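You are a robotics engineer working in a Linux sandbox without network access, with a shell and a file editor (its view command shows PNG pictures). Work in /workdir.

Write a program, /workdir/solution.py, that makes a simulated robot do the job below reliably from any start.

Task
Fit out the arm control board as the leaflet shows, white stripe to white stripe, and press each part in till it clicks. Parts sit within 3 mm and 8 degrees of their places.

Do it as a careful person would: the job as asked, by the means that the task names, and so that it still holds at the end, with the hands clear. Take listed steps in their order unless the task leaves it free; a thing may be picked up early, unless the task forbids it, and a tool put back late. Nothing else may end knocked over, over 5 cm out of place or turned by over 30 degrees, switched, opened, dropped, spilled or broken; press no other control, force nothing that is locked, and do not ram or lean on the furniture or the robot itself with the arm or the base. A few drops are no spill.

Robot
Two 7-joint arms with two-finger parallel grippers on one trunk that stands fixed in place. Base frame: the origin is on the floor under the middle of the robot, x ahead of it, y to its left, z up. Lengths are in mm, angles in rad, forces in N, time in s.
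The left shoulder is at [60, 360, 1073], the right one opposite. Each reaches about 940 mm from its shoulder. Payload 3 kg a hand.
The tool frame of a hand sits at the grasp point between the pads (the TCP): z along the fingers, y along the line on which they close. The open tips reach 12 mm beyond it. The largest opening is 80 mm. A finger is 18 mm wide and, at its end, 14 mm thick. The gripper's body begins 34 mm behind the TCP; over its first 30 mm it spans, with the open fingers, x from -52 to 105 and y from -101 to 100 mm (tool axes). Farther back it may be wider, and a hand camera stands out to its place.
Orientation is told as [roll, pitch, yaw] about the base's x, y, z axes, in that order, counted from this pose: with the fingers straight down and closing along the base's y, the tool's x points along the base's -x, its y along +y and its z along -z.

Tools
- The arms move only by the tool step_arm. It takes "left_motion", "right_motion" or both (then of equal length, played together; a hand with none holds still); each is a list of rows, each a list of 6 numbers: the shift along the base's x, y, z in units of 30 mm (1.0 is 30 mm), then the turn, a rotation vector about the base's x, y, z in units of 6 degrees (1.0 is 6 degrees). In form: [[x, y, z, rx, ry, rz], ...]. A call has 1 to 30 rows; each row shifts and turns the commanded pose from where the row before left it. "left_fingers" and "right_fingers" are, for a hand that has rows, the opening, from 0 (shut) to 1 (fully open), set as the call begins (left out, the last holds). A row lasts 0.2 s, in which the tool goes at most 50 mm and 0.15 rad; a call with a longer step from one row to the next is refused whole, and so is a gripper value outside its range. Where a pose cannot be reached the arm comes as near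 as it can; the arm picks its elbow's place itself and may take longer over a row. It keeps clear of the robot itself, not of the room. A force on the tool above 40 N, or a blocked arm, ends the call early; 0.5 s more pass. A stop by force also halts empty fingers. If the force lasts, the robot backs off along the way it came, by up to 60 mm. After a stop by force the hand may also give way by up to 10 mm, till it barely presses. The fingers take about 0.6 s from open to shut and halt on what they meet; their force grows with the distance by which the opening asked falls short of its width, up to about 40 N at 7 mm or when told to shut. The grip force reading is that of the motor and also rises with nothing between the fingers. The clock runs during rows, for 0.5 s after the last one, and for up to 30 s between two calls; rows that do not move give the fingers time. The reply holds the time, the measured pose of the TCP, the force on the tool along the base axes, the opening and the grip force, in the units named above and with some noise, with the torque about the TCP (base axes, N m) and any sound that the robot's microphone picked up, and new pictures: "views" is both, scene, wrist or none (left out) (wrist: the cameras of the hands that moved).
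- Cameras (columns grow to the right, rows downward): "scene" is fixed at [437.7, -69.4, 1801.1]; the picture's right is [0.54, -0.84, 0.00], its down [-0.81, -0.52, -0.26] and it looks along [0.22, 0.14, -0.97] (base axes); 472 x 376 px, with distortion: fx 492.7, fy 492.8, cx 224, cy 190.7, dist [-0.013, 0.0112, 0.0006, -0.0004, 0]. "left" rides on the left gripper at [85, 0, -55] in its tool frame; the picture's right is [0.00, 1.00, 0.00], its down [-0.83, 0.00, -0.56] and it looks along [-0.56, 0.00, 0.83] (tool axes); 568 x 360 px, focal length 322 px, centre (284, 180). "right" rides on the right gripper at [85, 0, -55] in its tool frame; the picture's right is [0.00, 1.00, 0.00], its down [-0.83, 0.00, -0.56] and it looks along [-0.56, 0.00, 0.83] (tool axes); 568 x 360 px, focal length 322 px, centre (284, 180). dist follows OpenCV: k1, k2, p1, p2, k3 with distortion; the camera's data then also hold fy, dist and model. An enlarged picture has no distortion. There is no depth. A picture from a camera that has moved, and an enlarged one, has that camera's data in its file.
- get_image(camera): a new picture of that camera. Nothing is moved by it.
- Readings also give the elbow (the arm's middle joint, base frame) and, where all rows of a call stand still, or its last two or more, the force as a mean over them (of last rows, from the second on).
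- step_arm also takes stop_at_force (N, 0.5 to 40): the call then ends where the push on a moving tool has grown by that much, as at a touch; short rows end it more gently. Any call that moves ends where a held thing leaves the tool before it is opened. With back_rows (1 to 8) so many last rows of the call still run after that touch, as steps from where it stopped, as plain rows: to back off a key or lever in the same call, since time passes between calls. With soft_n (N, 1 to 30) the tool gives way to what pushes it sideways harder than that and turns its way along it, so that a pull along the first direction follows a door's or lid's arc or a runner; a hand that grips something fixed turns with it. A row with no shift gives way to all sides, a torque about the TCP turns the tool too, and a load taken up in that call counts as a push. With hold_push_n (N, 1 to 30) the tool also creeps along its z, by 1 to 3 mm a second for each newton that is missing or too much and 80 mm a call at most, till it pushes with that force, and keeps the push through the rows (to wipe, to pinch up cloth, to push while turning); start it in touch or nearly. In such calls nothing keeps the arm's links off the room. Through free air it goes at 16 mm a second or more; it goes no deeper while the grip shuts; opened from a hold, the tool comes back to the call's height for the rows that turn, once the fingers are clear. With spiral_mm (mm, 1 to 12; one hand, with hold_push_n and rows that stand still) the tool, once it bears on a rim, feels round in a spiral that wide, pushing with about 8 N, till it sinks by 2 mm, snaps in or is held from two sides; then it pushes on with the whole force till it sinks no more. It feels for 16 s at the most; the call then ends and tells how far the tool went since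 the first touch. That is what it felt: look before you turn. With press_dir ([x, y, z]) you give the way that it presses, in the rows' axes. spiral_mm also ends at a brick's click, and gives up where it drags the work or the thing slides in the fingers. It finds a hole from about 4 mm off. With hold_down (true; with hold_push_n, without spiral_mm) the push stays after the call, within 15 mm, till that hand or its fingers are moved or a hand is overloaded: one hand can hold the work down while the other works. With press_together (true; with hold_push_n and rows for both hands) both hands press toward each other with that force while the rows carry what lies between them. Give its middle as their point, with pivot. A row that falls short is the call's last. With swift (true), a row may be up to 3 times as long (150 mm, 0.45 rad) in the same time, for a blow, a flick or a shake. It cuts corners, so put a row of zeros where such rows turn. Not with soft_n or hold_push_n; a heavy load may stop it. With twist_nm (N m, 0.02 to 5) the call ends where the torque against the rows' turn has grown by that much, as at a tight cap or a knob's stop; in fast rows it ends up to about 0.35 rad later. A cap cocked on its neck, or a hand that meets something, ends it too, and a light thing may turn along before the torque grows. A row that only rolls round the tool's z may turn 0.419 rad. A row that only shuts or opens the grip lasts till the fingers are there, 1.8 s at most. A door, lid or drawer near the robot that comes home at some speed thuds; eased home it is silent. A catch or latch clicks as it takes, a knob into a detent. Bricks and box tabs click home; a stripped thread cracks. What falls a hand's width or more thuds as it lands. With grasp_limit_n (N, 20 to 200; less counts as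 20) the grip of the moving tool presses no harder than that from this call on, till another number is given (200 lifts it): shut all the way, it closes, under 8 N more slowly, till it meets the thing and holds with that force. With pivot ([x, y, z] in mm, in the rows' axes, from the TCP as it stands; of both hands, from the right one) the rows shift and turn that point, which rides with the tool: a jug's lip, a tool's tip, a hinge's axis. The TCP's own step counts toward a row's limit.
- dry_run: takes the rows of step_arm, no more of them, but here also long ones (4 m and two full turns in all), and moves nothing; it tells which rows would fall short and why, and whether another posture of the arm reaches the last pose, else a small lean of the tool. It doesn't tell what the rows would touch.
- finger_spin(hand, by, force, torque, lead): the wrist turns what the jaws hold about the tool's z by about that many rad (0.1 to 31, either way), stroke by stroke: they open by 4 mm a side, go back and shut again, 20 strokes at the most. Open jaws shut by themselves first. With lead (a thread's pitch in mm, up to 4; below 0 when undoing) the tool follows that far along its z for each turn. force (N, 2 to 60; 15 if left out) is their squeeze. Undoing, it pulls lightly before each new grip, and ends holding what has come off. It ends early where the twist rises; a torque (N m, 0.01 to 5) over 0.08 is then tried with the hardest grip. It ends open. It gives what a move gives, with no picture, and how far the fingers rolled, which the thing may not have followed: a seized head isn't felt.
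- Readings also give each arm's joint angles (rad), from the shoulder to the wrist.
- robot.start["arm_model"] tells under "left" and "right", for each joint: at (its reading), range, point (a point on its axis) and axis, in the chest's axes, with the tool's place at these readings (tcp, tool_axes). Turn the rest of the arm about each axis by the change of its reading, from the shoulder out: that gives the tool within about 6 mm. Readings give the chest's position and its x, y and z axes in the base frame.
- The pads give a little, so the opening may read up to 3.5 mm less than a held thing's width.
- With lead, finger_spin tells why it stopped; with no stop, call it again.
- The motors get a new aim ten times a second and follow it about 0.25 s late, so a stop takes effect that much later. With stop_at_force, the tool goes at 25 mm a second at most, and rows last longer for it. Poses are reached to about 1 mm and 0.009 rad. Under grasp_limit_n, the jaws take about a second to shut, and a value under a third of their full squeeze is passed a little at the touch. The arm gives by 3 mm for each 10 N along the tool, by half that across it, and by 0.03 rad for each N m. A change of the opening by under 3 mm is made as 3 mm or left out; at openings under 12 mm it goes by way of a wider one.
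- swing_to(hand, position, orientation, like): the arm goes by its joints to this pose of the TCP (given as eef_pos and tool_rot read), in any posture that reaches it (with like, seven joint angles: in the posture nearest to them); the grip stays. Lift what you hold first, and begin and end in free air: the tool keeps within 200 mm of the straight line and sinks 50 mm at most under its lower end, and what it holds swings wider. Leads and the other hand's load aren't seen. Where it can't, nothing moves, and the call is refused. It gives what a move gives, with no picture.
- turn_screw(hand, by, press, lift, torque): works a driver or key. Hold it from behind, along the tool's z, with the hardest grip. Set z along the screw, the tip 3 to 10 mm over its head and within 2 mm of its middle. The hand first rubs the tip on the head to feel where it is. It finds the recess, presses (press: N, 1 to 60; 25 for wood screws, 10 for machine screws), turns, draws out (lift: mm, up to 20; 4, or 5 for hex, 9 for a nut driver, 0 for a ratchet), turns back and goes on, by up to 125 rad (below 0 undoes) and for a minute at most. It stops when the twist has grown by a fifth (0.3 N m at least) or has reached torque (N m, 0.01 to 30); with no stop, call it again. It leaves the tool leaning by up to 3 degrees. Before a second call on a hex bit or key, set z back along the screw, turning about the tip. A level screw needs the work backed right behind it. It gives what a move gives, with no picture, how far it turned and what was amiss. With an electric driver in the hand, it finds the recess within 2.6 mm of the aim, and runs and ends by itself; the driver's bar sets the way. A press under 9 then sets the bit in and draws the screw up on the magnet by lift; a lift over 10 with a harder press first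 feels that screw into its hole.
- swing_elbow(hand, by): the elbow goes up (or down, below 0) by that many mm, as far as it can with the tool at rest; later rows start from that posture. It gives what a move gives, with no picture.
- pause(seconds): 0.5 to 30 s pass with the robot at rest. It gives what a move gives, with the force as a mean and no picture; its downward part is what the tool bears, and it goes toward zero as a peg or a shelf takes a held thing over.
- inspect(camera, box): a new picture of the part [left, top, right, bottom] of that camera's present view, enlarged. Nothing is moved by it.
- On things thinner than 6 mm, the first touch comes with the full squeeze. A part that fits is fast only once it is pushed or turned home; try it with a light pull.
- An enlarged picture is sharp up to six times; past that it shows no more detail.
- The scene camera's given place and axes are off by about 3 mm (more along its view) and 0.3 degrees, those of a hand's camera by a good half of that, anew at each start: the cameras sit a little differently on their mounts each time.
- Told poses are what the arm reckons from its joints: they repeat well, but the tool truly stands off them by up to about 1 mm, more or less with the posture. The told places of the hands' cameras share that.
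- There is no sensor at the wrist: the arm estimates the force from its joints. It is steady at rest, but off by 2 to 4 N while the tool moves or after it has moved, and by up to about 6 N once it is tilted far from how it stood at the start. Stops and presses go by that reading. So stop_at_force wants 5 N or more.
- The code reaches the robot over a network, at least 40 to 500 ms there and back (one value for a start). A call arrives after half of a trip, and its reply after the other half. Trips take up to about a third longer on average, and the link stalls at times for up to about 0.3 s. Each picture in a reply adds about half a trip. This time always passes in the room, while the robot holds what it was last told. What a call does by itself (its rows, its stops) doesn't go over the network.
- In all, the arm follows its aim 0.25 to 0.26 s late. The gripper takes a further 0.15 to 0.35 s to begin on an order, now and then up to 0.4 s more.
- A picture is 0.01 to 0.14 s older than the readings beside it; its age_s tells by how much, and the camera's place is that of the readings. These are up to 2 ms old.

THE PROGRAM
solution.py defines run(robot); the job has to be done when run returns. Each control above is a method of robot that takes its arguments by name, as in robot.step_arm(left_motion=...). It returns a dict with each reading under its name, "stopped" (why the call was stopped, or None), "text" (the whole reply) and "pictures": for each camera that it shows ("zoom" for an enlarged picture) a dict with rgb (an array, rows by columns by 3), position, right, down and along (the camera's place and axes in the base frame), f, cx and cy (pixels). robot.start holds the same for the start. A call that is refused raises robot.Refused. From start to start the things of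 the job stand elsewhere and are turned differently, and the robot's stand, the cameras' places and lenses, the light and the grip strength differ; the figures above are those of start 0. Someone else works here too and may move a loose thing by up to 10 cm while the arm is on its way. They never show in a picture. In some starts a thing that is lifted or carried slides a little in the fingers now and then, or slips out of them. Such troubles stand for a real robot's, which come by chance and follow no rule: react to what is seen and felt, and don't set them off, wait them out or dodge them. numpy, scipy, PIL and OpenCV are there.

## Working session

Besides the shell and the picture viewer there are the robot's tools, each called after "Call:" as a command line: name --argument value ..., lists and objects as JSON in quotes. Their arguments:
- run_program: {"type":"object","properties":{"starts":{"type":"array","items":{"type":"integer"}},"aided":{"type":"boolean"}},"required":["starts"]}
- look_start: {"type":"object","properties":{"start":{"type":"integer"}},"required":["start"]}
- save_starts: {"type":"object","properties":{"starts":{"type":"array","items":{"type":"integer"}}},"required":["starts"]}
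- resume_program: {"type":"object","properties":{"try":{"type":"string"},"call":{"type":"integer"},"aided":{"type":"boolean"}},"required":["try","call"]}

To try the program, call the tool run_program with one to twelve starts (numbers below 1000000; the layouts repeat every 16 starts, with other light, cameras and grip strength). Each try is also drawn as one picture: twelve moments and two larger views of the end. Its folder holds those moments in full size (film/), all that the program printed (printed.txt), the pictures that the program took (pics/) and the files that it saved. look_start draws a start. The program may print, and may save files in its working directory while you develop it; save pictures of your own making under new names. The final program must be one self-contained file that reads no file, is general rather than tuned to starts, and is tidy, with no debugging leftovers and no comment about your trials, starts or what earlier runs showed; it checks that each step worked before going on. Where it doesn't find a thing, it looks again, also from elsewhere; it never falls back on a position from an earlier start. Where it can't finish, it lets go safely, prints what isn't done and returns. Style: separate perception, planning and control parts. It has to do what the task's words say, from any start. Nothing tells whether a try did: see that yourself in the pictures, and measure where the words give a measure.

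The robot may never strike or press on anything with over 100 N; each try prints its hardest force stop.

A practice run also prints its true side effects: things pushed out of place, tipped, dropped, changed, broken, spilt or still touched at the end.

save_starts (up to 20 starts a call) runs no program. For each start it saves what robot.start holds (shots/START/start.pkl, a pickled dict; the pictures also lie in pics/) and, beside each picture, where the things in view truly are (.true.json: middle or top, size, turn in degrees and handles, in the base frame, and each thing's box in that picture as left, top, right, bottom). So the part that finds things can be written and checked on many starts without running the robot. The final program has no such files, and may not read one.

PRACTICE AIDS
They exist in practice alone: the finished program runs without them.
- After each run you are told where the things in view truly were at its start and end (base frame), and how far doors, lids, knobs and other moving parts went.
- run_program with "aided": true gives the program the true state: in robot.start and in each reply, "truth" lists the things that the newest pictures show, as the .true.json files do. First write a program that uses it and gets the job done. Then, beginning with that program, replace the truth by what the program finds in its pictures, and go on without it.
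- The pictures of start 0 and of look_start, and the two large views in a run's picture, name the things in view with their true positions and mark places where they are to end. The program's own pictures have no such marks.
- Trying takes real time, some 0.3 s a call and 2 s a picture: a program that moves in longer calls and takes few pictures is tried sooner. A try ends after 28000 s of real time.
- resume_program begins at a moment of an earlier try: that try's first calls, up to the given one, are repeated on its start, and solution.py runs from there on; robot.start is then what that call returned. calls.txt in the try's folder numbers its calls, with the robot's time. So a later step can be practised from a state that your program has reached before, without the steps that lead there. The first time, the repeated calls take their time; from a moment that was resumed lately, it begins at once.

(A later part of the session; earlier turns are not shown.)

```bash
cd /workdir; cat src/60_arm.py src/65_scout.py
```

```text
# ======================================================================================
# Control
# ======================================================================================

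class Trouble(Exception):
    """A step did not work out."""


def camera_pose(picture):
    axes = np.array([picture["right"], picture["down"], picture["along"]]).T
    return pose(picture["position"], Rotation.from_matrix(axes).as_matrix())


class Arm:
    """One arm with its gripper and camera."""

    def __init__(self, robot, side, bench):
        self.robot, self.side, self.bench, self.sign = robot, side, bench, 1 if side == "left" else -1
        self.reading = robot.start
        chest = pose(robot.start["chest position"], np.array(robot.start["chest axes"]).T)
        self.chain = Chain(robot.start["arm_model"][side], chest)
        self.aim = self.tool
        self.lens = robot.start["pictures"][side]
        self.mount = self.told_mount = inverse(self.tool) @ camera_pose(self.lens)
        self.gains = np.ones(3, np.float32)
        self.held = None
        self.other = None
        self.clicked = False

    @property
    def tool(self):
        rotation = Rotation.from_euler("xyz", self.reading[self.side + "_tool_rot"]).as_matrix()
        return pose(self.reading[self.side + "_eef_pos"], rotation @ DOWNWARD)

    @property
    def joints(self):
        return np.array(self.reading[self.side + "_joint angles"])

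    @property
    def opening(self):
        return self.reading[self.side + "_gripper_width"]

    @property
    def force(self):
        return np.array(self.reading[self.side + "_contact_force"])

    @property
    def boxes(self):
        """The hand with what it holds, in the tool frame."""
        return Boxes.join([hand_boxes(self.opening)] + ([self.held.boxes] if self.held else []))

    @property
    def body(self):
        """The hand as it hides things; pads that hold something are taken a little nearer together."""
        return hand_shape(round(self.opening - (1.4 if self.held else 0))), self.tool

    def obstacles(self):
        other = self.other
        return Boxes.join([self.bench.obstacles(), arm_boxes(other, other.tool[None], other.joints[None], other.boxes)[0]])

    def command(self, control, **options):
        try:
            self.reading = self.other.reading = control(**options)
        except self.robot.Refused as refusal:
            raise Trouble(f"a move was refused: {refusal}") from None
        self.clicked |= any(line.startswith("heard") and ("snap" in line or "click" in line)
                            for line in self.reading["text"].splitlines())

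    def play(self, poses, opening=None, rest=0, **options):
        """Moves through rows of poses; tells whether all of them ran."""
        poses = np.concatenate([poses, np.repeat(poses[-1:], rest, 0)])
        if opening is not None:
            options[self.side + "_fingers"] = float(np.clip(opening / WIDEST, 0, 1))
        for first in range(0, len(poses), 30):
            steps = np.concatenate([self.aim[None], poses[first:first + 30]])
            turns = np.degrees(rotvec(steps[1:, :3, :3] @ np.swapaxes(steps[:-1, :3, :3], 1, 2)))
            options[self.side + "_motion"] = np.hstack([np.diff(steps[:, :3, 3], axis=0) / 30, turns / 6]).tolist()
            self.command(self.robot.step_arm, **options)
            distance, angle = difference(self.tool, steps[-1])
            if self.reading["stopped"] or distance > 20 or angle > 4:
                self.aim = self.tool
                return False
            self.aim = steps[-1]
        return True

    def move(self, goal, shift=ROW_SHIFT, **options):
        return self.play(line(self.aim, goal, shift), **options)

    def settle(self, goal, tolerance=0.5, tries=4):
        """Steers the measured pose onto a goal in free air."""
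        for _ in range(tries):
            tool = self.tool
            distance, angle = difference(tool, goal)
            if distance < tolerance and angle < 0.6:
                break
            gain = 1.0 if distance > 1.5 else 0.7
            spin = from_rotvec(rotvec(goal[:3, :3] @ tool[:3, :3].T) * (1.0 if angle > 0.6 else 0.3))
            if not self.move(pose(self.aim[:3, 3] + gain * (goal - tool)[:3, 3], spin @ self.aim[:3, :3]), 15, rest=1):
                raise Trouble("the hand was stopped")

    def travel(self, goal, opening=None):
        """Goes to a pose by a free way; tells whether there was one."""
        for _ in range(3):
            if difference(self.tool, self.aim)[0] > 1.3:
                self.aim = self.tool
            rows = plan_route(self, goal, self.obstacles())
            if rows is None:
                return False
            if self.play(rows, opening, rest=1):
                return True
            if self.reading["stopped"]:
                raise Trouble("the arm was stopped on its way")
        return False

    def park(self):
        """Takes the hand up and out to its own side."""
        rest = pose((350, 500 * self.sign, 1030), DOWNWARD)
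        if difference(self.tool, rest)[0] < 10 or self.travel(rest):
            return
        self.move(backed(self.aim, 30), 10, stop_at_force=12)
        self.move(shifted(self.aim, UP * max(1000 - self.aim[2, 3], 0)), 10, stop_at_force=12)
        if not self.travel(rest):
            self.command(self.robot.swing_to, hand=self.side, position=rest[:3, 3].tolist(), orientation=[0, 0, 0])
            self.aim = self.tool

    def face(self, target, sides, distance, merits=0.0, avoid=()):
        """Brings the camera to look at a target from one of these sides; tells whether it could."""
        tools = plan_viewpoints(self, target, sides, distance, Boxes.join([self.obstacles(), *avoid]), merits)
        return any(self.travel(tool) for tool in tools[:4])

    def open(self, opening):
        opening = min(max(opening, LEAST_OPENING), WIDEST)
        if abs(opening - self.opening) > 0.7:
            self.play(self.aim[None], opening, rest=1)

    def shut(self):
        self.play(self.aim[None], 0, rest=1)

    def approach(self, goal, force=8.0):
        """Goes straight to a goal, slowly at the end, till a touch; gives the distance that was left."""
        goal_aim = pose(goal[:3, 3] + self.aim[:3, 3] - self.tool[:3, 3], goal[:3, :3] @ self.tool[:3, :3].T @ self.aim[:3, :3])
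        distance = difference(self.aim, goal_aim)[0]
        near = blend(self.aim, goal_aim, [max(1 - 8 / max(distance, 1), 0)])[0]
        self.play(np.concatenate([line(self.aim, near, 4.5), line(near, goal_aim, 2.0)]), rest=1, stop_at_force=force)
        return difference(self.tool, goal)[0]

    def picture(self, target=None, span=None):
        """A view, enlarged so that its height takes in the span around a target."""
        if target is None:
            picture = self.robot.get_image(camera=self.side)["pictures"][self.side]
        else:
            local = apply(inverse(self.tool @ self.mount), target)
            size = np.array(self.lens["rgb"].shape[1::-1])
            half = size / 2 * np.clip(span * self.lens["f"] / local[2] / size[1], 1 / 6, 1)
            centre = np.array([self.lens["cx"], self.lens["cy"]]) + self.lens["f"] * local[:2] / local[2]
            centre = np.clip(centre, half, size - half)
            box = [int(round(edge)) for edge in (*(centre - half), *(centre + half))]
            picture = self.robot.inspect(camera=self.side, box=box)["pictures"]["zoom"]
        camera = camera_pose(picture) @ inverse(self.told_mount) @ self.mount
        return View(picture, camera, self.gains, [self.body, self.other.body] + self.bench.screens(), self.bench.ground())

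    def calibrate(self):
        """Finds how the camera truly sits on the hand, from the open fingers; tells whether it could."""
        views = [self.picture(apply(self.tool, (0, y, 0)), 36) for y in pair(45)]
        for view in views:
            view.camera, view.screens = inverse(self.tool) @ view.camera, []
        fitted = fit(finger_shape(80), np.eye(4), views, (7, 3, 1.2, 0.6), (2, 2, 3, 0.15, 0.15, 0.15), slack=0.02)
        say('calibrate', self.side, fitted.pose[:3, 3], fitted.support)  #DBG
        if fitted.support > 0.45:
            self.mount = inverse(fitted.pose) @ self.mount
        return fitted.support > 0.45


ABOVE = np.vstack([UP, directions(range(0, 360, 45), (80,))])
SLANTED = directions(range(0, 360, 30), (48, 60))


def span_of(kind):
    return 140 if kind is FAN else 95


class Scout:
    """Looks at the bench with the hand cameras and keeps the record of it true."""

    def __init__(self, arms, bench):
        self.arms, self.bench = arms, bench

    def prepare(self):
        """Tunes both cameras, and finds the board and the leaflet that stands behind it."""
        views = []
        for arm in self.arms[::-1]:
            arm.other.park()
            self.tune(arm)
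            for azimuth in (180, 70 * arm.sign):
                if arm.face(self.bench.board[:3, 3], directions(azimuth + np.array([0, -25, 25]), (60, 70)), 230):
                    views.append(arm.picture())
                    views[-1].screens = [arm.body, arm.other.body]
            fitted = fit(BOARD, self.bench.board, views, (10, 4, 1.5), (10, 10, 10, 0.02, 0.02, 3), slack=0.7)
            say('board', fitted.pose[:3, 3], np.degrees(rotvec(fitted.pose[:3, :3])), fitted.support, fitted.shifts.ravel())  #DBG
            if fitted.support < 0.3:
                raise Trouble("the board could not be measured")
            self.bench.board = fitted.pose
        for distance, aside in ((380, 0), (430, 60), (340, -60)):
            arm = self.aim(apply(self.bench.board, (265, aside, 111)), directions((180, 165, 195), (30, 40)), distance)
            self.bench.leaflet = arm and find_leaflet(arm.picture(), self.bench.board)
            if self.bench.leaflet is not None:
                break

    def tune(self, arm):
        """Gets a camera's colours and place right, and the board's rough pose if it is not known yet."""
        calibrated = False
        for x, y in ((600, 0), (620, 120), (620, -120), (520, 0), (720, 0)):
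            target = np.array([x, y, 750.0]) if self.bench.board is None else self.bench.board[:3, 3] + (x - 640, y, 0)
            if not arm.face(target, ABOVE, 400):
                continue
            view = arm.picture()
            gains = white_balance(view.rgb)
            if gains is None:
                continue
            arm.gains = view.gains = gains
            calibrated = calibrated or arm.calibrate()
            if self.bench.board is None:
                self.bench.board = find_board(view)
                say('rough board', self.bench.board is not None and self.bench.board[:3, 3])  #DBG
            if calibrated and self.bench.board is not None:
                return
        if self.bench.board is None:
            raise Trouble("the board was not found")

    def aim(self, target, sides, distance, merits=0.0):
        """The arm whose camera now looks at a target; None if neither can."""
        for arm in sorted(self.arms, key=lambda arm: np.linalg.norm((arm.tool[:3, 3] - target)[:2])):
            if not arm.held and len(plan_viewpoints(arm, target, sides, distance, self.bench.obstacles())):
                arm.other.park()
                if arm.face(target, sides, distance, merits):
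                    return arm
        return None

    def inspect(self, point, span=95):
        """Looks at a point from above and from the sides till it is plain what lies there, and records that."""
        views, part = [], None
        for sides in (ABOVE, SLANTED, SLANTED, SLANTED, SLANTED):
            around_it = point + 9 * directions(range(0, 360, 45), (0,))
            merits = 4 * openness(around_it, sides, self.bench.screens() + self.bench.bodies())
            merits += 4 * novelty(point, sides, [view.eye for view in views]) if views else sides[:, 2] // 1
            arm = self.aim(point, sides, 210, merits)
            if arm is None:
                continue
            views.append(arm.picture(point, span).among(self.bench.bodies()))
            if len(views) < 2:
                continue
            part = recognise(views, point, self.bench.unfinished())
            show('inspect', part, views, point)  #DBG
            if part and span < span_of(part.kind) and part.likeness > 0.45:
                return self.inspect(part.middle, span_of(part.kind))
            if part is None or part.certain or len(views) == 4 or part.score < 60 * len(views):
                break
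            point = part.middle
        if part is None or not part.plausible:
            return None
        self.bench.loose = [other for other in self.bench.loose if np.linalg.norm(other.middle - part.middle) > 7] + [part]
        return part

    def comb(self, middle, half_size, sides=ABOVE):
        """Looks over an area, given on the board's axes: forgets the parts that left it and records new ones."""
        bench = self.bench
        arm = self.aim(apply(bench.board, (*middle, MAT_TOP)), sides, 390, sides[:, 2] // 1)
        if arm is None:
            return
        counts = np.ceil(np.divide(half_size, (75, 105)))
        tiles = {}
        for cell in itertools.product(*(np.arange(1 - count, count, 2) / count for count in counts)):
            centre = tuple(middle + np.multiply(cell, half_size))
            tiles[centre] = arm.picture(apply(bench.board, (*centre, MAT_TOP)), 180)
        for part, view in itertools.product(bench.loose, tiles.values()):
            if part in bench.loose and is_gone(part, view.among(bench.bodies([part]))):
                say('gone', part.kind.name, part.middle)  #DBG
                bench.loose.remove(part)
        tried = []
        for centre, view in tiles.items():
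            while self.follow_up(view, centre, np.divide(half_size, counts) + 22, 0.15 if bench.missing() else 0.3, tried):
                pass

    def follow_up(self, view, middle, half_size, least, tried):
        """Inspects the strongest spot not yet tried at which a view shows something unknown; tells if there was one."""
        spots = strange_spots(view.among(self.bench.bodies()), self.bench.board, middle, half_size)
        spots = [(strength, point) for strength, point in spots
                 if strength > least and all(np.linalg.norm(point - other) > 12 for other in tried)]
        if spots:
            tried.append(max(spots, key=lambda spot: spot[0])[1])
            say('spot', max(spot[0] for spot in spots), tried[-1])  #DBG
            self.inspect(tried[-1])
        return bool(spots)

    def track(self, part):
        """Finds a part that is not on the record, where it was last or else around there."""
        found = self.inspect(part.middle, span_of(part.kind))
        if found is None or found.kind is not part.kind:
            self.survey([part.kind], part.middle)

    def survey(self, kinds=KINDS, near=None, rounds=3):
        """Searches, first near a point if one is given, till all the parts of these kinds are known."""
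        areas = [((-45, 180 * side), (215, 195), sides) for sides in
                 [ABOVE, directions((165, 180, 195), (62,)), directions((60, 90, 270, 300), (65,))][:rounds]
                 for side in (1, -1)]
        if near is not None:
            areas.insert(0, (apply(inverse(self.bench.board), near)[:2], (140, 140), ABOVE))
        for area in areas:
            if not set(kinds) & set(self.bench.missing()):
                return
            self.comb(*area)
```

```bash
cd /workdir; cat src/70_handle.py src/80_job.py; cat dev/tail.py dev/ck.py dev/build.py dev/brief.py
```

```text
class Handler:
    """Picks parts up, passes them on, lays them down and presses them home, and checks each move."""

    def __init__(self, arms, bench, scout):
        self.arms, self.bench, self.scout = arms, bench, scout

    def pick(self, plan):
        arm, part, grasp, bench = plan.arm, plan.part, plan.grasp, self.bench
        arm.other.park()
        arm.open(grasp.width + 2 * PLAY)
        if not arm.travel(backed(part.pose @ grasp.tools, STANDOFF)):
            raise Trouble("there was no way to the part")
        part = self.confirm(arm, part)
        if part is None:
            return
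        tools = shifted(part.pose @ grasp.tools, np.arange(0, 2.1, 0.5)[:, None] * UP)
        hands = replace(grasp, tools=tools).hands()
        costs = crowding(hands, bench.obstacles([part])) + 0.5 * np.arange(len(tools))
        goal = tools[costs.argmin()]
        arm.move(backed(goal, 32), 12)
        arm.settle(backed(goal, 32))
        left = arm.approach(goal)
        say('approach left', left, arm.force, costs)  #DBG
        bench.loose.remove(part)
        if left < 3:
            arm.shut()
        say('closed', arm.opening, 'width', grasp.width, arm.force)  #DBG
        if left >= 3 or not max(0.6 * grasp.width - 4, 1) < arm.opening < grasp.width + 2.5:
            arm.open(grasp.width + 2 * PLAY + 1)
            arm.move(backed(arm.aim, STANDOFF), 10)
            self.scout.track(part)
            raise Trouble("the fingers did not close on the part")
        arm.held = part.moved(inverse(arm.tool))
        first, second = plan_lift(arm, bench.obstacles())
        arm.play(np.concatenate([line(arm.aim, first, 3), line(first, second, 5)]), stop_at_force=15)
        self.examine(arm, [arm])

    def confirm(self, arm, part):
        """Looks at a part before it is grasped; gives it as this arm sees it, or None if things have changed."""
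        bench = self.bench
        bench.loose.remove(part)
        view = arm.picture(part.middle, span_of(part.kind))
        own = view.among(bench.bodies())
        seen = measure(part.kind, part.pose, patches_of(part.kind, [own], part.middle), doubt=(1, 1, 1, 3, 3, 3))
        show('confirm', seen, [view], part.middle, part)  #DBG
        if is_gone(part, own) and seen.support < 0.3:
            self.scout.survey([part.kind], part.middle)
            return None
        if not (seen.support > 0.3 and seen.likeness > 0.4 and seen.agrees(part, 3.0, 10)):
            self.scout.track(part)
            return None
        slack = [0.1] + [0.9] * len(part.views)
        part = replace(part, pose=fit(part.kind.shape, seen.pose, [own] + part.views, (2, 1, 0.7), slack=slack).pose)
        bench.loose.append(part)
        middle = apply(inverse(bench.board), part.middle)[:2]
        return None if self.scout.follow_up(view, middle, (45, 45), 0.4, bench.blemishes) else part

    def examine(self, holder, lookers, on_board=False):
        """Measures where a held part is, true for the first of the arms that look at it; gives it in the base frame."""
        self.check_hold(holder)
        expected = holder.held.moved(holder.tool)
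        views = (self.board_views if on_board else self.close_views)(lookers, expected)
        part = find_again(expected, views, 0.2 if on_board else [0.1, 1.0][:len(views)])
        show('examine', part, views, expected.middle, expected)  #DBG
        if part.support < 0.28:
            raise Trouble("the part could not be made out in the hand")
        holder.held = part.moved(inverse(holder.tool))
        return part

    def check_hold(self, arm):
        """If the fingers have shut on nothing, looks for the part that slipped from them."""
        if arm.opening > 0.8:
            return
        part, arm.held = arm.held.moved(arm.tool), None
        arm.move(backed(arm.aim, STANDOFF), 12, stop_at_force=10)
        arm.open(WIDEST)
        self.scout.survey([part.kind], part.middle)
        raise Trouble(f"the {part.kind.name} slipped from the fingers")

    def hand_over(self, giver, plan, takes):
        """Passes the held part to the other hand, with the planned grasp or one near it."""
        taker = giver.other
        taker.park()
        if not giver.travel(plan.station @ inverse(giver.held.pose)):
            raise Trouble("there was no way to the hand-over")
        taker.open(plan.take.width + 6)
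        if not taker.travel(backed(plan.station @ plan.take.tools, STANDOFF)):
            raise Trouble("there was no way to the hand-over")
        part = self.examine(giver, [taker, giver])
        give = grasp_of(giver)[0]
        takes = takes[(remoteness(takes.tools, inverse(part.pose) @ backed(taker.tool, -STANDOFF)) < 14)
                      & (takes.width == plan.take.width)]
        takes = takes.charged(meeting_cost(holding_boxes(give), takes))
        say('takes', len(takes), takes.cost[:1], takes.area[:1], 'planned', plan.take.cost, plan.take.area)  #DBG
        if not len(takes) or takes.cost[0] > plan.cost + 2:
            return
        goal = part.pose @ takes.tools[0]
        taker.move(backed(goal, 32), 12)
        taker.settle(backed(goal, 32))
        left = taker.approach(goal)
        if left < 3:
            taker.shut()
        say('take left', left, 'closed', taker.opening, 'width', takes.width[0], taker.force, giver.force)  #DBG
        if left >= 3 or not max(takes.width[0] - 4.5, 1) < taker.opening < takes.width[0] + 1.5:
            taker.open(takes.width[0] + 7)
            taker.move(backed(taker.aim, STANDOFF), 10)
            raise Trouble("the other hand did not close on the part")
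        taker.held, giver.held = part.moved(inverse(taker.tool)), None
        giver.open(give.width + 5)
        giver.move(backed(giver.aim, STANDOFF), 5, stop_at_force=12)

    def put_down(self, arm):
        """Lays the held part on a free spot, and looks how it came to lie."""
        arm.other.park()
        for goal in plan_put_down(arm, self.bench)[:5]:
            if arm.travel(shifted(goal, 30 * UP)):
                break
        else:
            raise Trouble("there was no place to lay the part")
        self.check_hold(arm)
        arm.approach(shifted(goal, -UP), 6)
        part, arm.held = arm.held.moved(arm.tool), None
        arm.open(arm.opening + GIVE + 8)
        arm.move(backed(arm.aim, STANDOFF), 8)
        self.scout.track(part)

    def insert(self, arm, seat, home):
        """Brings the held part over its socket and presses it in; tells whether it is home."""
        helper, kind = arm.other, seat.kind
        helper.park()
        if not arm.travel(shifted(home, 36 * UP) @ inverse(arm.held.pose)):
            raise Trouble("there was no way to the socket")
        lookers = [arm, helper] if self.watch(helper, arm, home) else [arm]
        for height in (PIN_LENGTH + 3,) * 3:
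            before = arm.held
            part = self.examine(arm, lookers, on_board=True)
            if not before.agrees(arm.held, 2.5, 6):
                arm.move(shifted(arm.aim, UP * max(home[2, 3] + 36 - part.pose[2, 3], 0)), 8)
                return False
            hover = shifted(home, height * UP) @ inverse(arm.held.pose)
            distance, angle = difference(arm.tool, hover)
            say('hover off', (arm.tool - hover)[:3, 3], angle)  #DBG
            if distance > 8:
                above = shifted(hover, UP * (arm.tool - hover)[2, 3])
                arm.move(above, 8)
                if arm.approach(hover) > 3:
                    arm.move(above, 8)
                    raise Trouble("something is in the way of the part")
            arm.settle(hover, 0.35)
            if distance < 1.5 and angle < 2:
                break
        return self.press(arm, lookers, Part(seat.kind, home))

    def watch(self, helper, arm, home):
        """Brings the other camera to where it sees the held part and its socket across the line of the own one."""
        part = Part(arm.held.kind, shifted(home, (PIN_LENGTH + 3) * UP))
        tool = part.pose @ inverse(arm.held.pose)
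        sides = directions(range(0, 360, 20), (25, 38, 50))
        bodies = [(arm.body[0], tool)] + self.bench.screens() + self.bench.bodies()
        merits = (4 * openness(apply(part.pose, part.kind.shape.edge_points[:60]), sides, bodies)
                  + 3 * novelty(part.middle, sides, [(tool @ arm.mount)[:3, 3]]))
        lowered = shifted(tool, -15 * UP)[None]
        avoid = [arm_boxes(arm, lowered, arm.chain.solve(lowered)[0], arm.boxes)[0]]
        good = merits > merits.max() - 1.6
        return helper.face(part.middle, sides[good], 200, merits[good], avoid)

    def press(self, arm, lookers, part):
        """Pushes the held part straight down, ever harder, till it clicks; then lets go and looks that it stays."""
        goal, slack, unloaded = part.pose @ inverse(arm.held.pose), (arm.aim - arm.tool)[:3, 3], arm.force
        arm.clicked, step = False, -10 * UP
        for _ in range(9):
            went = arm.move(shifted(arm.aim, step), 1.5, rest=2)
            load = arm.force - unloaded
            say('   push', (arm.tool - goal)[:3, 3], load, f'{arm.opening:.1f}')  #DBG
            if arm.clicked or not went or load[2] > 33 or (arm.tool - goal)[2, 3] < -3:
                break
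            step = np.r_[np.clip(0.3 * load[:2], -2.5, 2.5), -np.clip((35 - load[2]) / 2.2, 1.5, 5)]
        arm.move(pose(arm.tool[:3, 3] + slack, arm.aim[:3, :3]), 4, rest=1)
        say('   eased', (arm.tool - goal)[:3, 3], arm.force - unloaded)  #DBG
        if not arm.clicked:
            arm.move(shifted(arm.aim, 30 * UP), 3, stop_at_force=25)
            raise Trouble("the part did not click")
        arm.held = None
        arm.open(arm.opening + GIVE + 4)
        arm.move(backed(arm.aim, STANDOFF), 5, stop_at_force=12)
        views = self.board_views(lookers, part)
        seen = measure(part.kind, part.pose, patches_of(part.kind, views, part.middle), doubt=(1, 1, 1, 2, 2, 2), slack=0.2)
        show('seated', seen, views, part.middle, part)  #DBG
        if seen.support < 0.3 and all(is_gone(part, view) for view in views):
            self.scout.survey([part.kind], part.middle)
            raise Trouble("the part did not stay in its socket")
        self.bench.fitted.append(part)
        return True

    def close_views(self, lookers, part):
        return [arm.picture(part.middle, 0.8 * span_of(part.kind)).among(self.bench.bodies()) for arm in lookers]

    def board_views(self, lookers, part):
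        return [registered(view, self.bench.board) for view in self.close_views(lookers, part)]


# ======================================================================================
# The job
# ======================================================================================

class Job:
    """Fills the seats one by one; each move is chosen from what the hands hold and what lies where."""

    MOVES = 24

    def __init__(self, robot):
        self.bench = Bench()
        self.arms = [Arm(robot, side, self.bench) for side in ("left", "right")]
        self.arms[0].other, self.arms[1].other = self.arms[::-1]
        self.scout = Scout(self.arms, self.bench)
        self.handler = Handler(self.arms, self.bench, self.scout)
        self.open_seats = [seat for step in STEPS for seat in step]
        self.failures, self.trying, self.aside, self.mishaps = [], None, False, 0

    def work(self):
        self.scout.prepare()
        self.scout.survey(rounds=2)
        for step in STEPS:
            for seat in step + step:
                if seat in self.open_seats and self.fill(seat):
                    self.open_seats.remove(seat)
            if any(seat in self.open_seats for seat in step):
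                return

    def fill(self, seat):
        """Tells whether the seat could be filled."""
        self.failures = []
        for _ in range(self.MOVES):
            self.trying = None
            checkpoint(self)  #DBG
            try:
                if self.advance(seat):
                    return True
            except Trouble as trouble:
                print(f"{seat}: {trouble}")
                if self.trying is not None:
                    self.failures.append(self.trying)
                self.mishaps += 1
                self.aside |= self.mishaps > 2
        return False

    def advance(self, seat):
        """Makes the next move toward filling a seat; tells whether it is filled."""
        holder = next((arm for arm in self.arms if arm.held), None)
        if holder is None:
            self.fetch(seat)
            return False
        if holder.reading["stopped"]:
            holder.shut()
        self.handler.check_hold(holder)
        if holder.held.kind is seat.kind and not self.aside:
            home = plan_press(holder, seat, self.bench, self.failures)
            if home is not None:
                self.trying = inverse(holder.held.pose)
                say('INSERT', holder.side, str(seat))  #DBG
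                return self.handler.insert(holder, seat, home)
            takes = plan_presses(holder.other, seat, self.bench, self.failures)
            plan = plan_pass(holder, holder.other, grasp_of(holder), takes, self.bench)
            if plan:
                self.trying = plan.take.tools
                say('PASS', holder.side, plan.cost, plan.station[:3, 3])  #DBG
                self.handler.hand_over(holder, plan, takes)
                return False
        say('PUT DOWN', holder.side)  #DBG
        self.handler.put_down(holder)
        return False

    def fetch(self, seat):
        if not any(part.kind is seat.kind for part in self.bench.loose):
            self.scout.survey([seat.kind])
        if not any(part.kind is seat.kind for part in self.bench.loose):
            raise Trouble("no such part was found")
        plan = plan_next_pick(seat, self.arms, self.bench, self.failures)
        if plan is None:
            raise Trouble("no such part can be grasped")
        self.trying, self.aside, self.mishaps = plan.grasp.tools, plan.aside, 0
        say('PICK', plan.arm.side, plan.part.kind.name, plan.part.middle, 'cost', plan.cost, 'aside' * plan.aside, 'area', plan.grasp.area, 'lean', lean(plan.part.pose @ plan.grasp.tools))  #DBG
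        self.handler.pick(plan)

    def finish(self):
        """Lays down what is still held, takes the hands away and tells what is not done."""
        for arm in self.arms:
            if arm.held:
                with suppress(Trouble):
                    self.handler.put_down(arm)
        _final(self)  #DBG
        for arm in self.arms:
            with suppress(Trouble):
                arm.park()
        for seat in self.open_seats:
            print(f"Not done: {seat}")


def run(robot):
    job = Job(robot)
    try:
        job.work()
    except (Trouble, robot.Refused) as trouble:
        print(f"Stopped: {trouble}")
    job.finish()


# ---- development wrapper ----
import time as _time, pickle as _pickle, os as _os, io as _io, traceback as _tb, re as _re
np.set_printoptions(precision=1, suppress=True, linewidth=200)
_S = dict(n=0, t0=_time.time(), truth=None, shown=0, tt=0.0, calltime=0.0)
import builtins as _b, resource as _res
_LOG = open('log.txt', 'a') if not globals().get('OFFLINE') else __import__('sys').stdout
def say(*a):
    _b.print(f"[{_S['n']} {_time.time()-_S['t0']:.0f}s]", *(f'{x:.2f}' if isinstance(x, (float, np.floating)) else x for x in a), flush=True, file=_LOG)
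def print(*a, **k):
    _b.print(*a, **k)
    if _LOG is not __import__('sys').stdout: _b.print(*a, file=_LOG, flush=True)
def _final(job):
    try:
        b = job.bench.board[:3, 3]; arm = job.scout.aim(b, ABOVE, 260, ABOVE[:, 2] // 1)
        v = arm.picture(b, 235); x, y = np.meshgrid(np.arange(80, -80, -.4), np.arange(115, -115, -.4), indexing='ij')
        cv2.imwrite('dbg/final.jpg', cv2.remap(v.rgb[..., ::-1], v.project(apply(job.bench.board, np.stack([x, y, 0 * x + 12], -1))).astype(np.float32), None, cv2.INTER_CUBIC))
        _pickle.dump((job.bench.board, _S['truth']), open('dbg/final.pkl', 'wb'))
    except Exception as e: say('no final', e)
def _truth_off(part):
    T = [t for t in _S['truth'] or [] if max(t['size']) < 100]
    if not T: return ''
    t = min(T, key=lambda t: np.linalg.norm(t['centre'] - part.middle))
    return f"| true {t['name'][:8]} {part.middle - t['centre']} tilt {np.degrees(np.arccos(part.pose[2,2].clip(-1,1))):.0f}/{t.get('tilt')}"
def show(tag, part, views, point, before=None):
    _S['shown'] += 1; ims = []
    for v in views:
        im = v.rgb[..., ::-1].copy()
        if part is not None:
            s = Scan(v, part.kind.shape, part.pose, .7, 4000)
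            if len(s.index):
                t = s.match(part.pose, np.zeros(3), 1.5 * s.step)[2]
                for (u, w), q in zip(v.project(s.points), t):
                    if 0 <= u < im.shape[1] and 0 <= w < im.shape[0]: cv2.circle(im, (int(u*16), int(w*16)), 10, (0,255,255) if q > .4 else (0,0,255), -1, cv2.LINE_8, 4)
        ims.append(im)
    _os.makedirs('dbg', exist_ok=True); cv2.imwrite(f"dbg/{_S['n']:04d}_{tag}.jpg", np.hstack(ims), [cv2.IMWRITE_JPEG_QUALITY, 85])
    if part is None: return say(tag, 'none at', point)
    d = '' if before is None else f'moved {part.middle - before.middle} {difference(part.pose, before.pose)[1]:.0f}deg'
    say(tag, len(views), part.kind.name[:10], part.middle, f'sc {part.score:.0f} sup {part.support:.2f} like {part.likeness:.2f} riv {part.rival:.2f}', d, _truth_off(part))
_NAMED = {**{'k%d' % i: k for i, k in enumerate(KINDS)}, **{'s%d' % i: s for i, s in enumerate(sum(STEPS, []))}, 'BOARD': BOARD, 'PADS': PADS, 'GROUND': GROUND, 'LEAFLET': LEAFLET}
_SAVED = {}
class _P(_pickle.Pickler):
    def persistent_id(s, o):
        for n, x in _NAMED.items():
            if o is x: return n
        if isinstance(o, _Robot): return 'robot'
        if isinstance(o, View):
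            if id(o) not in _SAVED:
                name = _os.path.abspath(f'ck/v{len(_SAVED)}.pkl'); _SAVED[id(o)] = (name, o)
                _pickle.dump(dict(rgb=cv2.imencode('.png', o.rgb)[1], f=o.focal, cx=o.centre[0]+.5, cy=o.centre[1]+.5, camera=o.camera, gains=o.gains, screens=[(next((n for n, x in _NAMED.items() if sh is x or sh is getattr(x, 'shape', None)), None), fr) for sh, fr in o.screens], ground=[fr for _, fr in o.ground]), open(name, 'wb'))
            return 'view:' + _SAVED[id(o)][0]
        if isinstance(o, type) and globals().get(o.__name__) is o: return 'cls:' + o.__name__
class _U(_pickle.Unpickler):
    def persistent_load(s, n):
        if n == 'robot': return _S.get('robot')
        if n.startswith('cls:'): return globals()[n[4:]]
        if n.startswith('view:'):
            d = _pickle.load(open(n[5:], 'rb')); d['rgb'] = cv2.imdecode(d['rgb'], 1)
            return View(d, d['camera'], d['gains'], [(getattr(_NAMED[k], 'shape', _NAMED[k]), fr) for k, fr in d['screens'] if k], [(GROUND, fr) for fr in d['ground']])
        return _NAMED[n]
def _plain(o, skip=()): return {k: v for k, v in vars(o).items() if k not in skip}
def checkpoint(job):
    _os.makedirs('ck', exist_ok=True)
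    pp = lambda p: p and dict(vars(p))
    st = dict(board=job.bench.board, leaflet=job.bench.leaflet, loose=[pp(p) for p in job.bench.loose], fitted=[pp(p) for p in job.bench.fitted],
              arms=[dict(_plain(a, ('robot', 'bench', 'other', 'chain', 'held', 'lens', 'reading')), held=pp(a.held)) for a in job.arms],
              reading={k: v for k, v in job.arms[0].reading.items() if k != 'pictures'}, job=_plain(job, ('bench', 'arms', 'scout', 'handler')), start=_S['start'], n=_S['n'])
    with open(f"ck/{_S['n']}.pkl", 'wb') as f: _P(f).dump(st)
def restore(path, robot):
    st = _U(open(path, 'rb')).load(); robot.start = _S['start'] = st['start']; job = Job(robot); b = job.bench
    b.board, b.leaflet, b.loose, b.fitted = st['board'], st['leaflet'], [Part(**p) for p in st['loose']], [Part(**p) for p in st['fitted']]
    for a, d in zip(job.arms, st['arms']): vars(a).update(d); a.held = d['held'] and Part(**d['held']); a.reading = st['reading']
    vars(job).update(st['job']); _S['n'] = 0; say('restored', path)
    return job
class _Robot:
    def __init__(s, r): s.r = r; s.start = r.start; s.Refused = r.Refused
    def __getattr__(s, n):
        def f(**k):
            t = _time.time(); r = getattr(s.r, n)(**k); _S['n'] += 1; _S['calltime'] += _time.time() - t
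            if r.get('truth'): _S['truth'] = r['truth']
            odd = [l for l in r['text'].split('\n') if l and not _re.match(r'(time_s|left|right|chest|truth)', l)] if n == 'step_arm' else []
            if r['stopped'] or odd: say('  >>', r['stopped'] and r['stopped'].split('; the commanded')[0], '|', ' / '.join(o for o in odd if o != r['stopped'])[:300])
            return r
        return f
_run = run
def run(robot):
    robot = _S['robot'] = _Robot(robot); _S['t0'] = _time.time()
    if 'arm_model' in robot.start:
        _S['start'] = dict(robot.start, pictures={k: dict(p, rgb=np.zeros(p['rgb'].shape[:2] + (0,))) for k, p in robot.start['pictures'].items()})
    try:
        if RESUME:
            job = restore(RESUME, robot); job.scout.prepare = lambda: None; sv = job.scout.survey
            job.scout.survey = lambda *a, **k: None if k.get('rounds') == 2 and not a else sv(*a, **k)
            try: job.work()
            except Trouble as t: print('Stopped', t)
            job.finish()
        else: _run(robot)
    except SystemExit: pass
    except Exception: print(_tb.format_exc())
    say('END calltime', _S['calltime'], 'cpu', _time.process_time(), 'MB', _res.getrusage(0).ru_maxrss // 1024)
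from lib import *
OFFLINE=True
exec(compile(open('/workdir/dev/tail.py').read(),'tail','exec'),globals())
class _F:
    class Refused(Exception): pass
    start=None
def job_at(run,n):
    fs=sorted(glob.glob(f'/workdir/runs/{run}/ck/[0-9]*.pkl'),key=lambda f:int(f.split('/')[-1][:-4]))
    f=[f for f in fs if int(f.split('/')[-1][:-4])<=n][-1]
    return restore(f,_F())
SEATS=sum(STEPS,[])
import sys,glob
src=''.join(open(f).read() for f in sorted(glob.glob('/workdir/src/*.py')))
if sys.argv[1]=='final':
    src=''.join(l for l in src.splitlines(True) if '#DBG' not in l)
else:
    resume=next((a for a in sys.argv[2:] if a.endswith('.pkl')),None)
    src+=open('/workdir/dev/tail.py').read()+f'\nRESUME={resume and "/workdir/"+resume!r}\n'+''.join(open('/workdir/dev/'+a).read() for a in sys.argv[2:] if a.endswith('.py'))
compile(src,'solution.py','exec'); open('/workdir/solution.py','w').write(src); print(len(src.splitlines()),'lines')
import sys,re,glob
for pat in sys.argv[1:]:
  for d in sorted(glob.glob('/workdir/runs/'+pat+'*')):
    L=open(d+'/log.txt').read().splitlines(); print('==',d.split('/')[-1]); row=''; last=None
    for l in L:
        n=re.match(r'\[(\d+) ',l); b=re.sub(r'^\[\d+ \d+s\] *','',l); n=n[1] if n else ''
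        if b.startswith('PICK'): m=re.match(r'PICK (\w)\w+ (.*?) \[.*cost (\S+) (aside)? *area (\d+)',b); row+=f" {n}:pick{m[1].upper()}({m[2][:6]},{float(m[3]):.1f}{',aside' if m[4] else ''})"
        elif b.startswith('PASS'): row+=f' pass{float(b.split()[2]):.1f}'
        elif b.startswith('PUT'): row+=' down'
        elif b.startswith('INSERT'): row+=' ins'+b.split()[1][0].upper(); last=None
        elif b.startswith('push'): v=re.findall(r'-?\d+\.?\d*',b); row+=f' {float(v[5]):.0f}'
        elif b.startswith('seated'): print(row,'seated' if ' 0deg' in b or ' 1deg' in b or ' 2deg' in b else b[:130]); row=''
        elif b.startswith('>>'):
            if b!='>> None | heard: snap': row+=f' [{n} {b[3:120]}]'
        elif b.startswith('examine') or b.startswith('confirm'):
            m=re.search(r'sup (\S+) like (\S+).*moved \[(.*?)\] (\d+)deg',b); v=[float(x) for x in m[3].split()]; dist=sum(x*x for x in v)**.5
            if dist>2.5 or int(m[4])>6 or float(m[1])<.45: row+=f' <{n} {b[:4]} sup{m[1]} like{m[2]} d{dist:.1f} {m[4]}deg>'
        elif b.startswith(('gone',)): row+=f' <{n} {b}>'
        elif not n or b.startswith('END'): print(row,'!!',l[:200]); row=''
```

```bash
cd /workdir; export OPENBLAS_NUM_THREADS=1; for s in 18 20 23 24; do python dev/brief.py 018_start$s | cut -c1-400 | uniq -c | head -24; done
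```

```text
      1 == 018_start18
      1  107:pickL(motor ,2.2) pass1.1 [116 stopped in row 18 (left hand): the held thing left the tool | ] !! motor plug at (54, 78) on the board: the arm was stopped on its way
      1  !! motor plug at (54, 78) on the board: the motor plug slipped from the fingers
      1  128:pickL(motor ,2.9) pass1.5 insR 9 16 18 seated
      1  178:pickL(motor ,2.2) pass1.0 <195 exam sup0.75 like0.63 d4.1 2deg> insR 9 14 17 seated
      1  221:pickL(motor ,2.9) pass1.1 insR 12 18 20 seated
      1  267:pickL(motor ,2.1,aside) down [281 stopped in row 12 (left hand): the force on the tool changed by as much as was asked | ] 287:pickL(motor ,2.1) pass1.1 insR [312 stopped in row 16 (right hand): the held thing left the tool | ] !! motor plug at (54, -42) on the board: the arm was stopped on its way
      1  !! motor plug at (54, -42) on the board: the motor plug slipped from the fingers
      1  325:pickL(motor ,2.7,aside) down [340 stopped in row 11 (left hand): the force on the tool changed by as much as was asked | ] 346:pickR(motor ,2.2) pass1.1 insL 9 11 seated
      1  393:pickL(purple,3.0) pass1.4 insR 5 14 20 seated
      1  447:pickL(purple,3.3) pass1.3 insR 6 15 19 seated
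      1  494:pickL(red st,4.0) pass1.4 insR 3 12 21 seated
      1  540:pickL(purple,3.1) pass1.3 insR 0 0 0 0 0 !! purple stepper driver at (14, -42) on the board: the part did not click
      1  insR 4 11 13 13 13 !! purple stepper driver at (14, -42) on the board: the part did not click
      1  insR <612 exam sup0.64 like0.77 d2.5 0deg> insR 3 13 21 seated
      1  631:pickR(proces,3.6) pass1.5 <645 exam sup0.67 like0.75 d1.1 180deg> insL 10 12 seated
      1  673:pickR(networ,3.2) insR 10 20 18 seated
      1  701:pickL(relay,1.8) !! relay at (-44, -12) on the board: there was no way to the part
      3  704:pickL(relay,2.1) !! relay at (-44, -12) on the board: there was no way to the part
      1  704:pickL(relay,2.5) !! relay at (-44, -12) on the board: there was no way to the part
      1  704:pickL(relay,2.4) !! relay at (-44, -12) on the board: there was no way to the part
      2  704:pickL(relay,2.5) !! relay at (-44, -12) on the board: there was no way to the part
      3  704:pickL(relay,2.6) !! relay at (-44, -12) on the board: there was no way to the part
      2  705:pickL(relay,2.6) !! relay at (-44, -12) on the board: there was no way to the part
      1 == 018_start20
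      1  107:pickL(motor ,2.2) pass1.1 insR 8 14 16 seated
      1  152:pickL(motor ,3.5) pass2.5 insR 9 15 17 seated
      1  197:pickL(motor ,4.1) <206 exam sup0.30 like0.57 d0.7 16deg> pass5.7 <211 exam sup0.65 like0.63 d0.8 15deg> insR 10 14 18 seated
      1  247:pickL(motor ,1.8,aside) [255 stopped in row 11 (left hand): the force on the tool changed by as much as was asked | ] down 266:pickL(motor ,2.3) pass1.1 [275 stopped in row 5 (left hand): the held thing left the tool | ] !! motor plug at (54, -42) on the board: the arm was stopped on its way
      1  !! motor plug at (54, -42) on the board: the motor plug slipped from the fingers
      1  291:pickL(motor ,2.3) pass1.2 insR !! motor plug at (54, -42) on the board: there was no way to the socket
      2  insR !! motor plug at (54, -42) on the board: there was no way to the socket
     38  down !! motor plug at (54, -42) on the board: there was no place to lay the part
      1  !! Not done: motor plug at (54, -42) on the board
      1  !! Not done: purple stepper driver at (14, 78) on the board
      1  !! Not done: purple stepper driver at (14, 38) on the board
      1  !! Not done: red stepper driver at (14, -2) on the board
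      1  !! Not done: purple stepper driver at (14, -42) on the board
      1  !! Not done: processor module at (-40, 78) on the board
      1  !! Not done: network module at (-44, 33) on the board
      1  !! Not done: relay at (-44, -12) on the board
      1  !! Not done: relay at (-44, -52) on the board
      1  !! Not done: 10 A fuse at (20, -84) on the board
      1  !! Not done: 15 A fuse at (-12, -84) on the board
      1  !! Not done: fan at (14, 18) on the board
      1  !! Not done: arming plug at (54, -84) on the board
      1  !! [321 741s] END calltime 517.10 cpu 156.99 MB 305
      1 == 018_start23
      1  103:pickL(motor ,3.4) pass2.1 insR 10 15 17 seated
      1  143:pickL(motor ,4.8) pass3.4 insR <171 exam sup0.74 like0.87 d1.3 7deg> insR 8 15 19 seated
      1  191:pickL(motor ,1.8,aside) down 212:pickL(motor ,2.2) pass1.0 insR 8 13 16 seated
      1  255:pickL(motor ,1.8,aside) down 273:pickL(motor ,2.3) pass1.2 insR 10 15 19 seated
      1  315:pickL(purple,3.5) pass1.4 insR 4 10 16 seated 1 purple ste [659.  162.3 776.4] sc 1259 sup 0.63 like 0.89 riv 0.00 moved [0.1 0.  1.9] 6deg | true stepper  [ 0.  -0.7  2
      1  356:pickL(purple,4.7) pass1.3 insR 3 9 17 seated
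      1  400:pickL(red st,3.2) pass1.4 insR 5 13 19 25 seated
      1  449:pickL(purple,4.0) pass1.7 insR [474 stopped in row 7 (right hand): the held thing left the tool | ] !! purple stepper driver at (14, -42) on the board: the arm was stopped on its way
      1  !! purple stepper driver at (14, -42) on the board: the purple stepper driver slipped from the fingers
      1  486:pickL(purple,3.8) pass1.1 insR !! purple stepper driver at (14, -42) on the board: there was no way to the socket
      2  insR !! purple stepper driver at (14, -42) on the board: there was no way to the socket
     39  down !! purple stepper driver at (14, -42) on the board: there was no place to lay the part
      1  !! Not done: purple stepper driver at (14, -42) on the board
      1  !! Not done: processor module at (-40, 78) on the board
      1  !! Not done: network module at (-44, 33) on the board
      1  !! Not done: relay at (-44, -12) on the board
      1  !! Not done: relay at (-44, -52) on the board
      1  !! Not done: 10 A fuse at (20, -84) on the board
      1  !! Not done: 15 A fuse at (-12, -84) on the board
      1  !! Not done: fan at (14, 18) on the board
      1  !! Not done: arming plug at (54, -84) on the board
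      1  !! [522 1042s] END calltime 769.15 cpu 174.57 MB 306
      1 == 018_start24
      1  113:pickL(motor ,2.2) pass1.1 insR 10 16 19 seated
      1  161:pickL(motor ,2.9) pass1.0 insR <189 exam sup0.71 like0.78 d2.7 1deg> insR 12 11 seated
      1  214:pickL(motor ,5.8) pass4.7 insR <250 exam sup0.56 like0.66 d2.0 20deg> down [253 stopped in row 11 (right hand): the force on the tool changed by as much as was asked | ] 259:pickL(motor ,2.1) pass1.0 insR 10 13 seated
      1  305:pickL(motor ,1.7,aside) down [317 stopped in row 11 (left hand): the force on the tool changed by as much as was asked | ] 323:pickL(motor ,2.2) pass1.1 insR 10 12 seated
      1  360:pickL(purple,3.2) pass1.3 insR !! purple stepper driver at (14, 78) on the board: there was no way to the socket
      2  insR !! purple stepper driver at (14, 78) on the board: there was no way to the socket
     19  down !! purple stepper driver at (14, 78) on the board: there was no place to lay the part
     24  down !! purple stepper driver at (14, 38) on the board: there was no place to lay the part
     24  down !! red stepper driver at (14, -2) on the board: there was no place to lay the part
     24  down !! purple stepper driver at (14, -42) on the board: there was no place to lay the part
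     24  down !! purple stepper driver at (14, 78) on the board: there was no place to lay the part
     24  down !! purple stepper driver at (14, 38) on the board: there was no place to lay the part
     24  down !! red stepper driver at (14, -2) on the board: there was no place to lay the part
     24  down !! purple stepper driver at (14, -42) on the board: there was no place to lay the part
      1  !! Not done: purple stepper driver at (14, 78) on the board
      1  !! Not done: purple stepper driver at (14, 38) on the board
      1  !! Not done: red stepper driver at (14, -2) on the board
      1  !! Not done: purple stepper driver at (14, -42) on the board
      1  !! Not done: processor module at (-40, 78) on the board
      1  !! Not done: network module at (-44, 33) on the board
      1  !! Not done: relay at (-44, -12) on the board
      1  !! Not done: relay at (-44, -52) on the board
      1  !! Not done: 10 A fuse at (20, -84) on the board
```

```bash
cd /workdir; cat dev/seg.sh; cat dev/a1.py; cat dev/lib.py | head -40; dev/seg.sh 018_start20 266 312 260 | head -60; sed -n 296,325p runs/018_start20/calls.txt | cut -c1-250
```

```text
awk -v a=$2 -v b=$3 '{n=$1; gsub(/\[/,"",n)} n+0>=a && n+0<=b || (n+0==0 && p){print; p=1; next} {p=0}' /workdir/runs/$1/log.txt | cut -c1-${4:-200}
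from ck import *
job=job_at('017_start0',196); L,R=job.arms; seat=job.open_seats[0]; B=job.bench
takes=plan_presses(R,seat,B,[]); plan=plan_pass(L,R,grasp_of(L),takes,B)
print(plan.cost,plan.take.cost,np.degrees(np.arccos(plan.take.tools[:3,2]@plan.give.tools[:3,2])))
g=plan.station@plan.give.tools; gb=arm_boxes(L,g[None],L.chain.solve(g[None])[0],hand_boxes(L.opening))[0]
for back in(45,30,20,10,5,0):
    t=backed(plan.station@plan.take.tools,back); tb=arm_boxes(R,t[None],R.chain.solve(t[None])[0],hand_boxes(16))[0]
    print(back,gaps(tb,gb,20),gaps(gb,tb,20).argmin())
print(inverse(plan.give.tools)@plan.take.tools)
job=job_at('017_start3',183); L,R=job.arms; seat=job.open_seats[0]; B=job.bench
p=plan_next_pick(seat,job.arms,B,[]); goal=backed(p.part.pose@p.grasp.tools,45); print(goal,R.tool,R.chain.solve(goal[None]),R.joints)
L.reading=dict(L.reading); L.reading['left_eef_pos']=[370,400,1000]; L.reading['left_tool_rot']=[0,0,0]; L.reading['left_joint angles']=L.chain.solve(L.rest_pose()[None])[0][0]
print(gaps(arm_boxes(R,goal[None],R.chain.solve(goal[None])[0],R.boxes),R.obstacles(),30))
import glob,pickle,time,sys,os
for _f in sorted(glob.glob('/workdir/src/*.py')):
    exec(compile(open(_f).read(),_f,'exec'),globals())
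np.set_printoptions(precision=2,suppress=True,linewidth=170)
def campose(p): return pose(p['position'],Rotation.from_matrix(np.array([p['right'],p['down'],p['along']]).T).as_matrix())
def overlay(view,shape,frame,sc=1.0,col=(0,255,255),im=None,reach=.7):
    if im is None: im=cv2.resize(view.rgb[...,::-1].copy(),None,fx=sc,fy=sc,interpolation=cv2.INTER_CUBIC if sc>1 else cv2.INTER_AREA)
    s=Scan(view,shape,frame,reach,4000)
    if len(s.index):
        _,g,t=s.match(frame,np.zeros(3),1.5*s.step)
        for (u,v),w in zip((view.project(s.points)+.5)*sc,t):
            if 0<=u<im.shape[1] and 0<=v<im.shape[0]:
                cv2.circle(im,(int((u-.5)*16),int((v-.5)*16)),10,col if w>.4 else (0,0,255),-1,cv2.LINE_8,4)
    return im
def sheet(ims,cols,out):
    h=max(i.shape[0] for i in ims);w=max(i.shape[1] for i in ims)
    W=np.zeros(((len(ims)+cols-1)//cols*h,cols*w,3),np.uint8)
    for k,i in enumerate(ims): W[k//cols*h:k//cols*h+i.shape[0],k%cols*w:k%cols*w+i.shape[1]]=i
    cv2.imwrite(out,W)
296 608.9 s step_arm
297 610.1 s step_arm
298 613.0 s step_arm
299 614.8 s step_arm
300 617.7 s step_arm
301 618.0 s inspect
302 625.1 s step_arm
303 626.2 s step_arm
304 630.3 s step_arm
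305 630.5 s inspect
306 631.0 s inspect
307 634.2 s step_arm
308 635.4 s step_arm
309 636.6 s step_arm
310 637.8 s step_arm
311 639.0 s step_arm
312 642.2 s step_arm
313 643.8 s step_arm
314 645.5 s step_arm
315 648.3 s step_arm
316 652.4 s step_arm
317 656.6 s step_arm
318 693.0 s step_arm
319 698.2 s step_arm
320 698.5 s inspect
321 703.9 s step_armbash: dev/seg.sh: Permission denied
```

```bash
cd /workdir; ls runs/018_start20 runs/018_start20/film
```

```text
runs/018_start20:
calls.txt
ck
dbg
film
film.png
log.txt
pics
printed.txt
solution.py

runs/018_start20/film:
00_0s.png
01_26s.png
02_64s.png
03_100s.png
04_130s.png
05_164s.png
06_228s.png
07_285s.png
08_356s.png
09_446s.png
10_584s.png
11_704s.png
```

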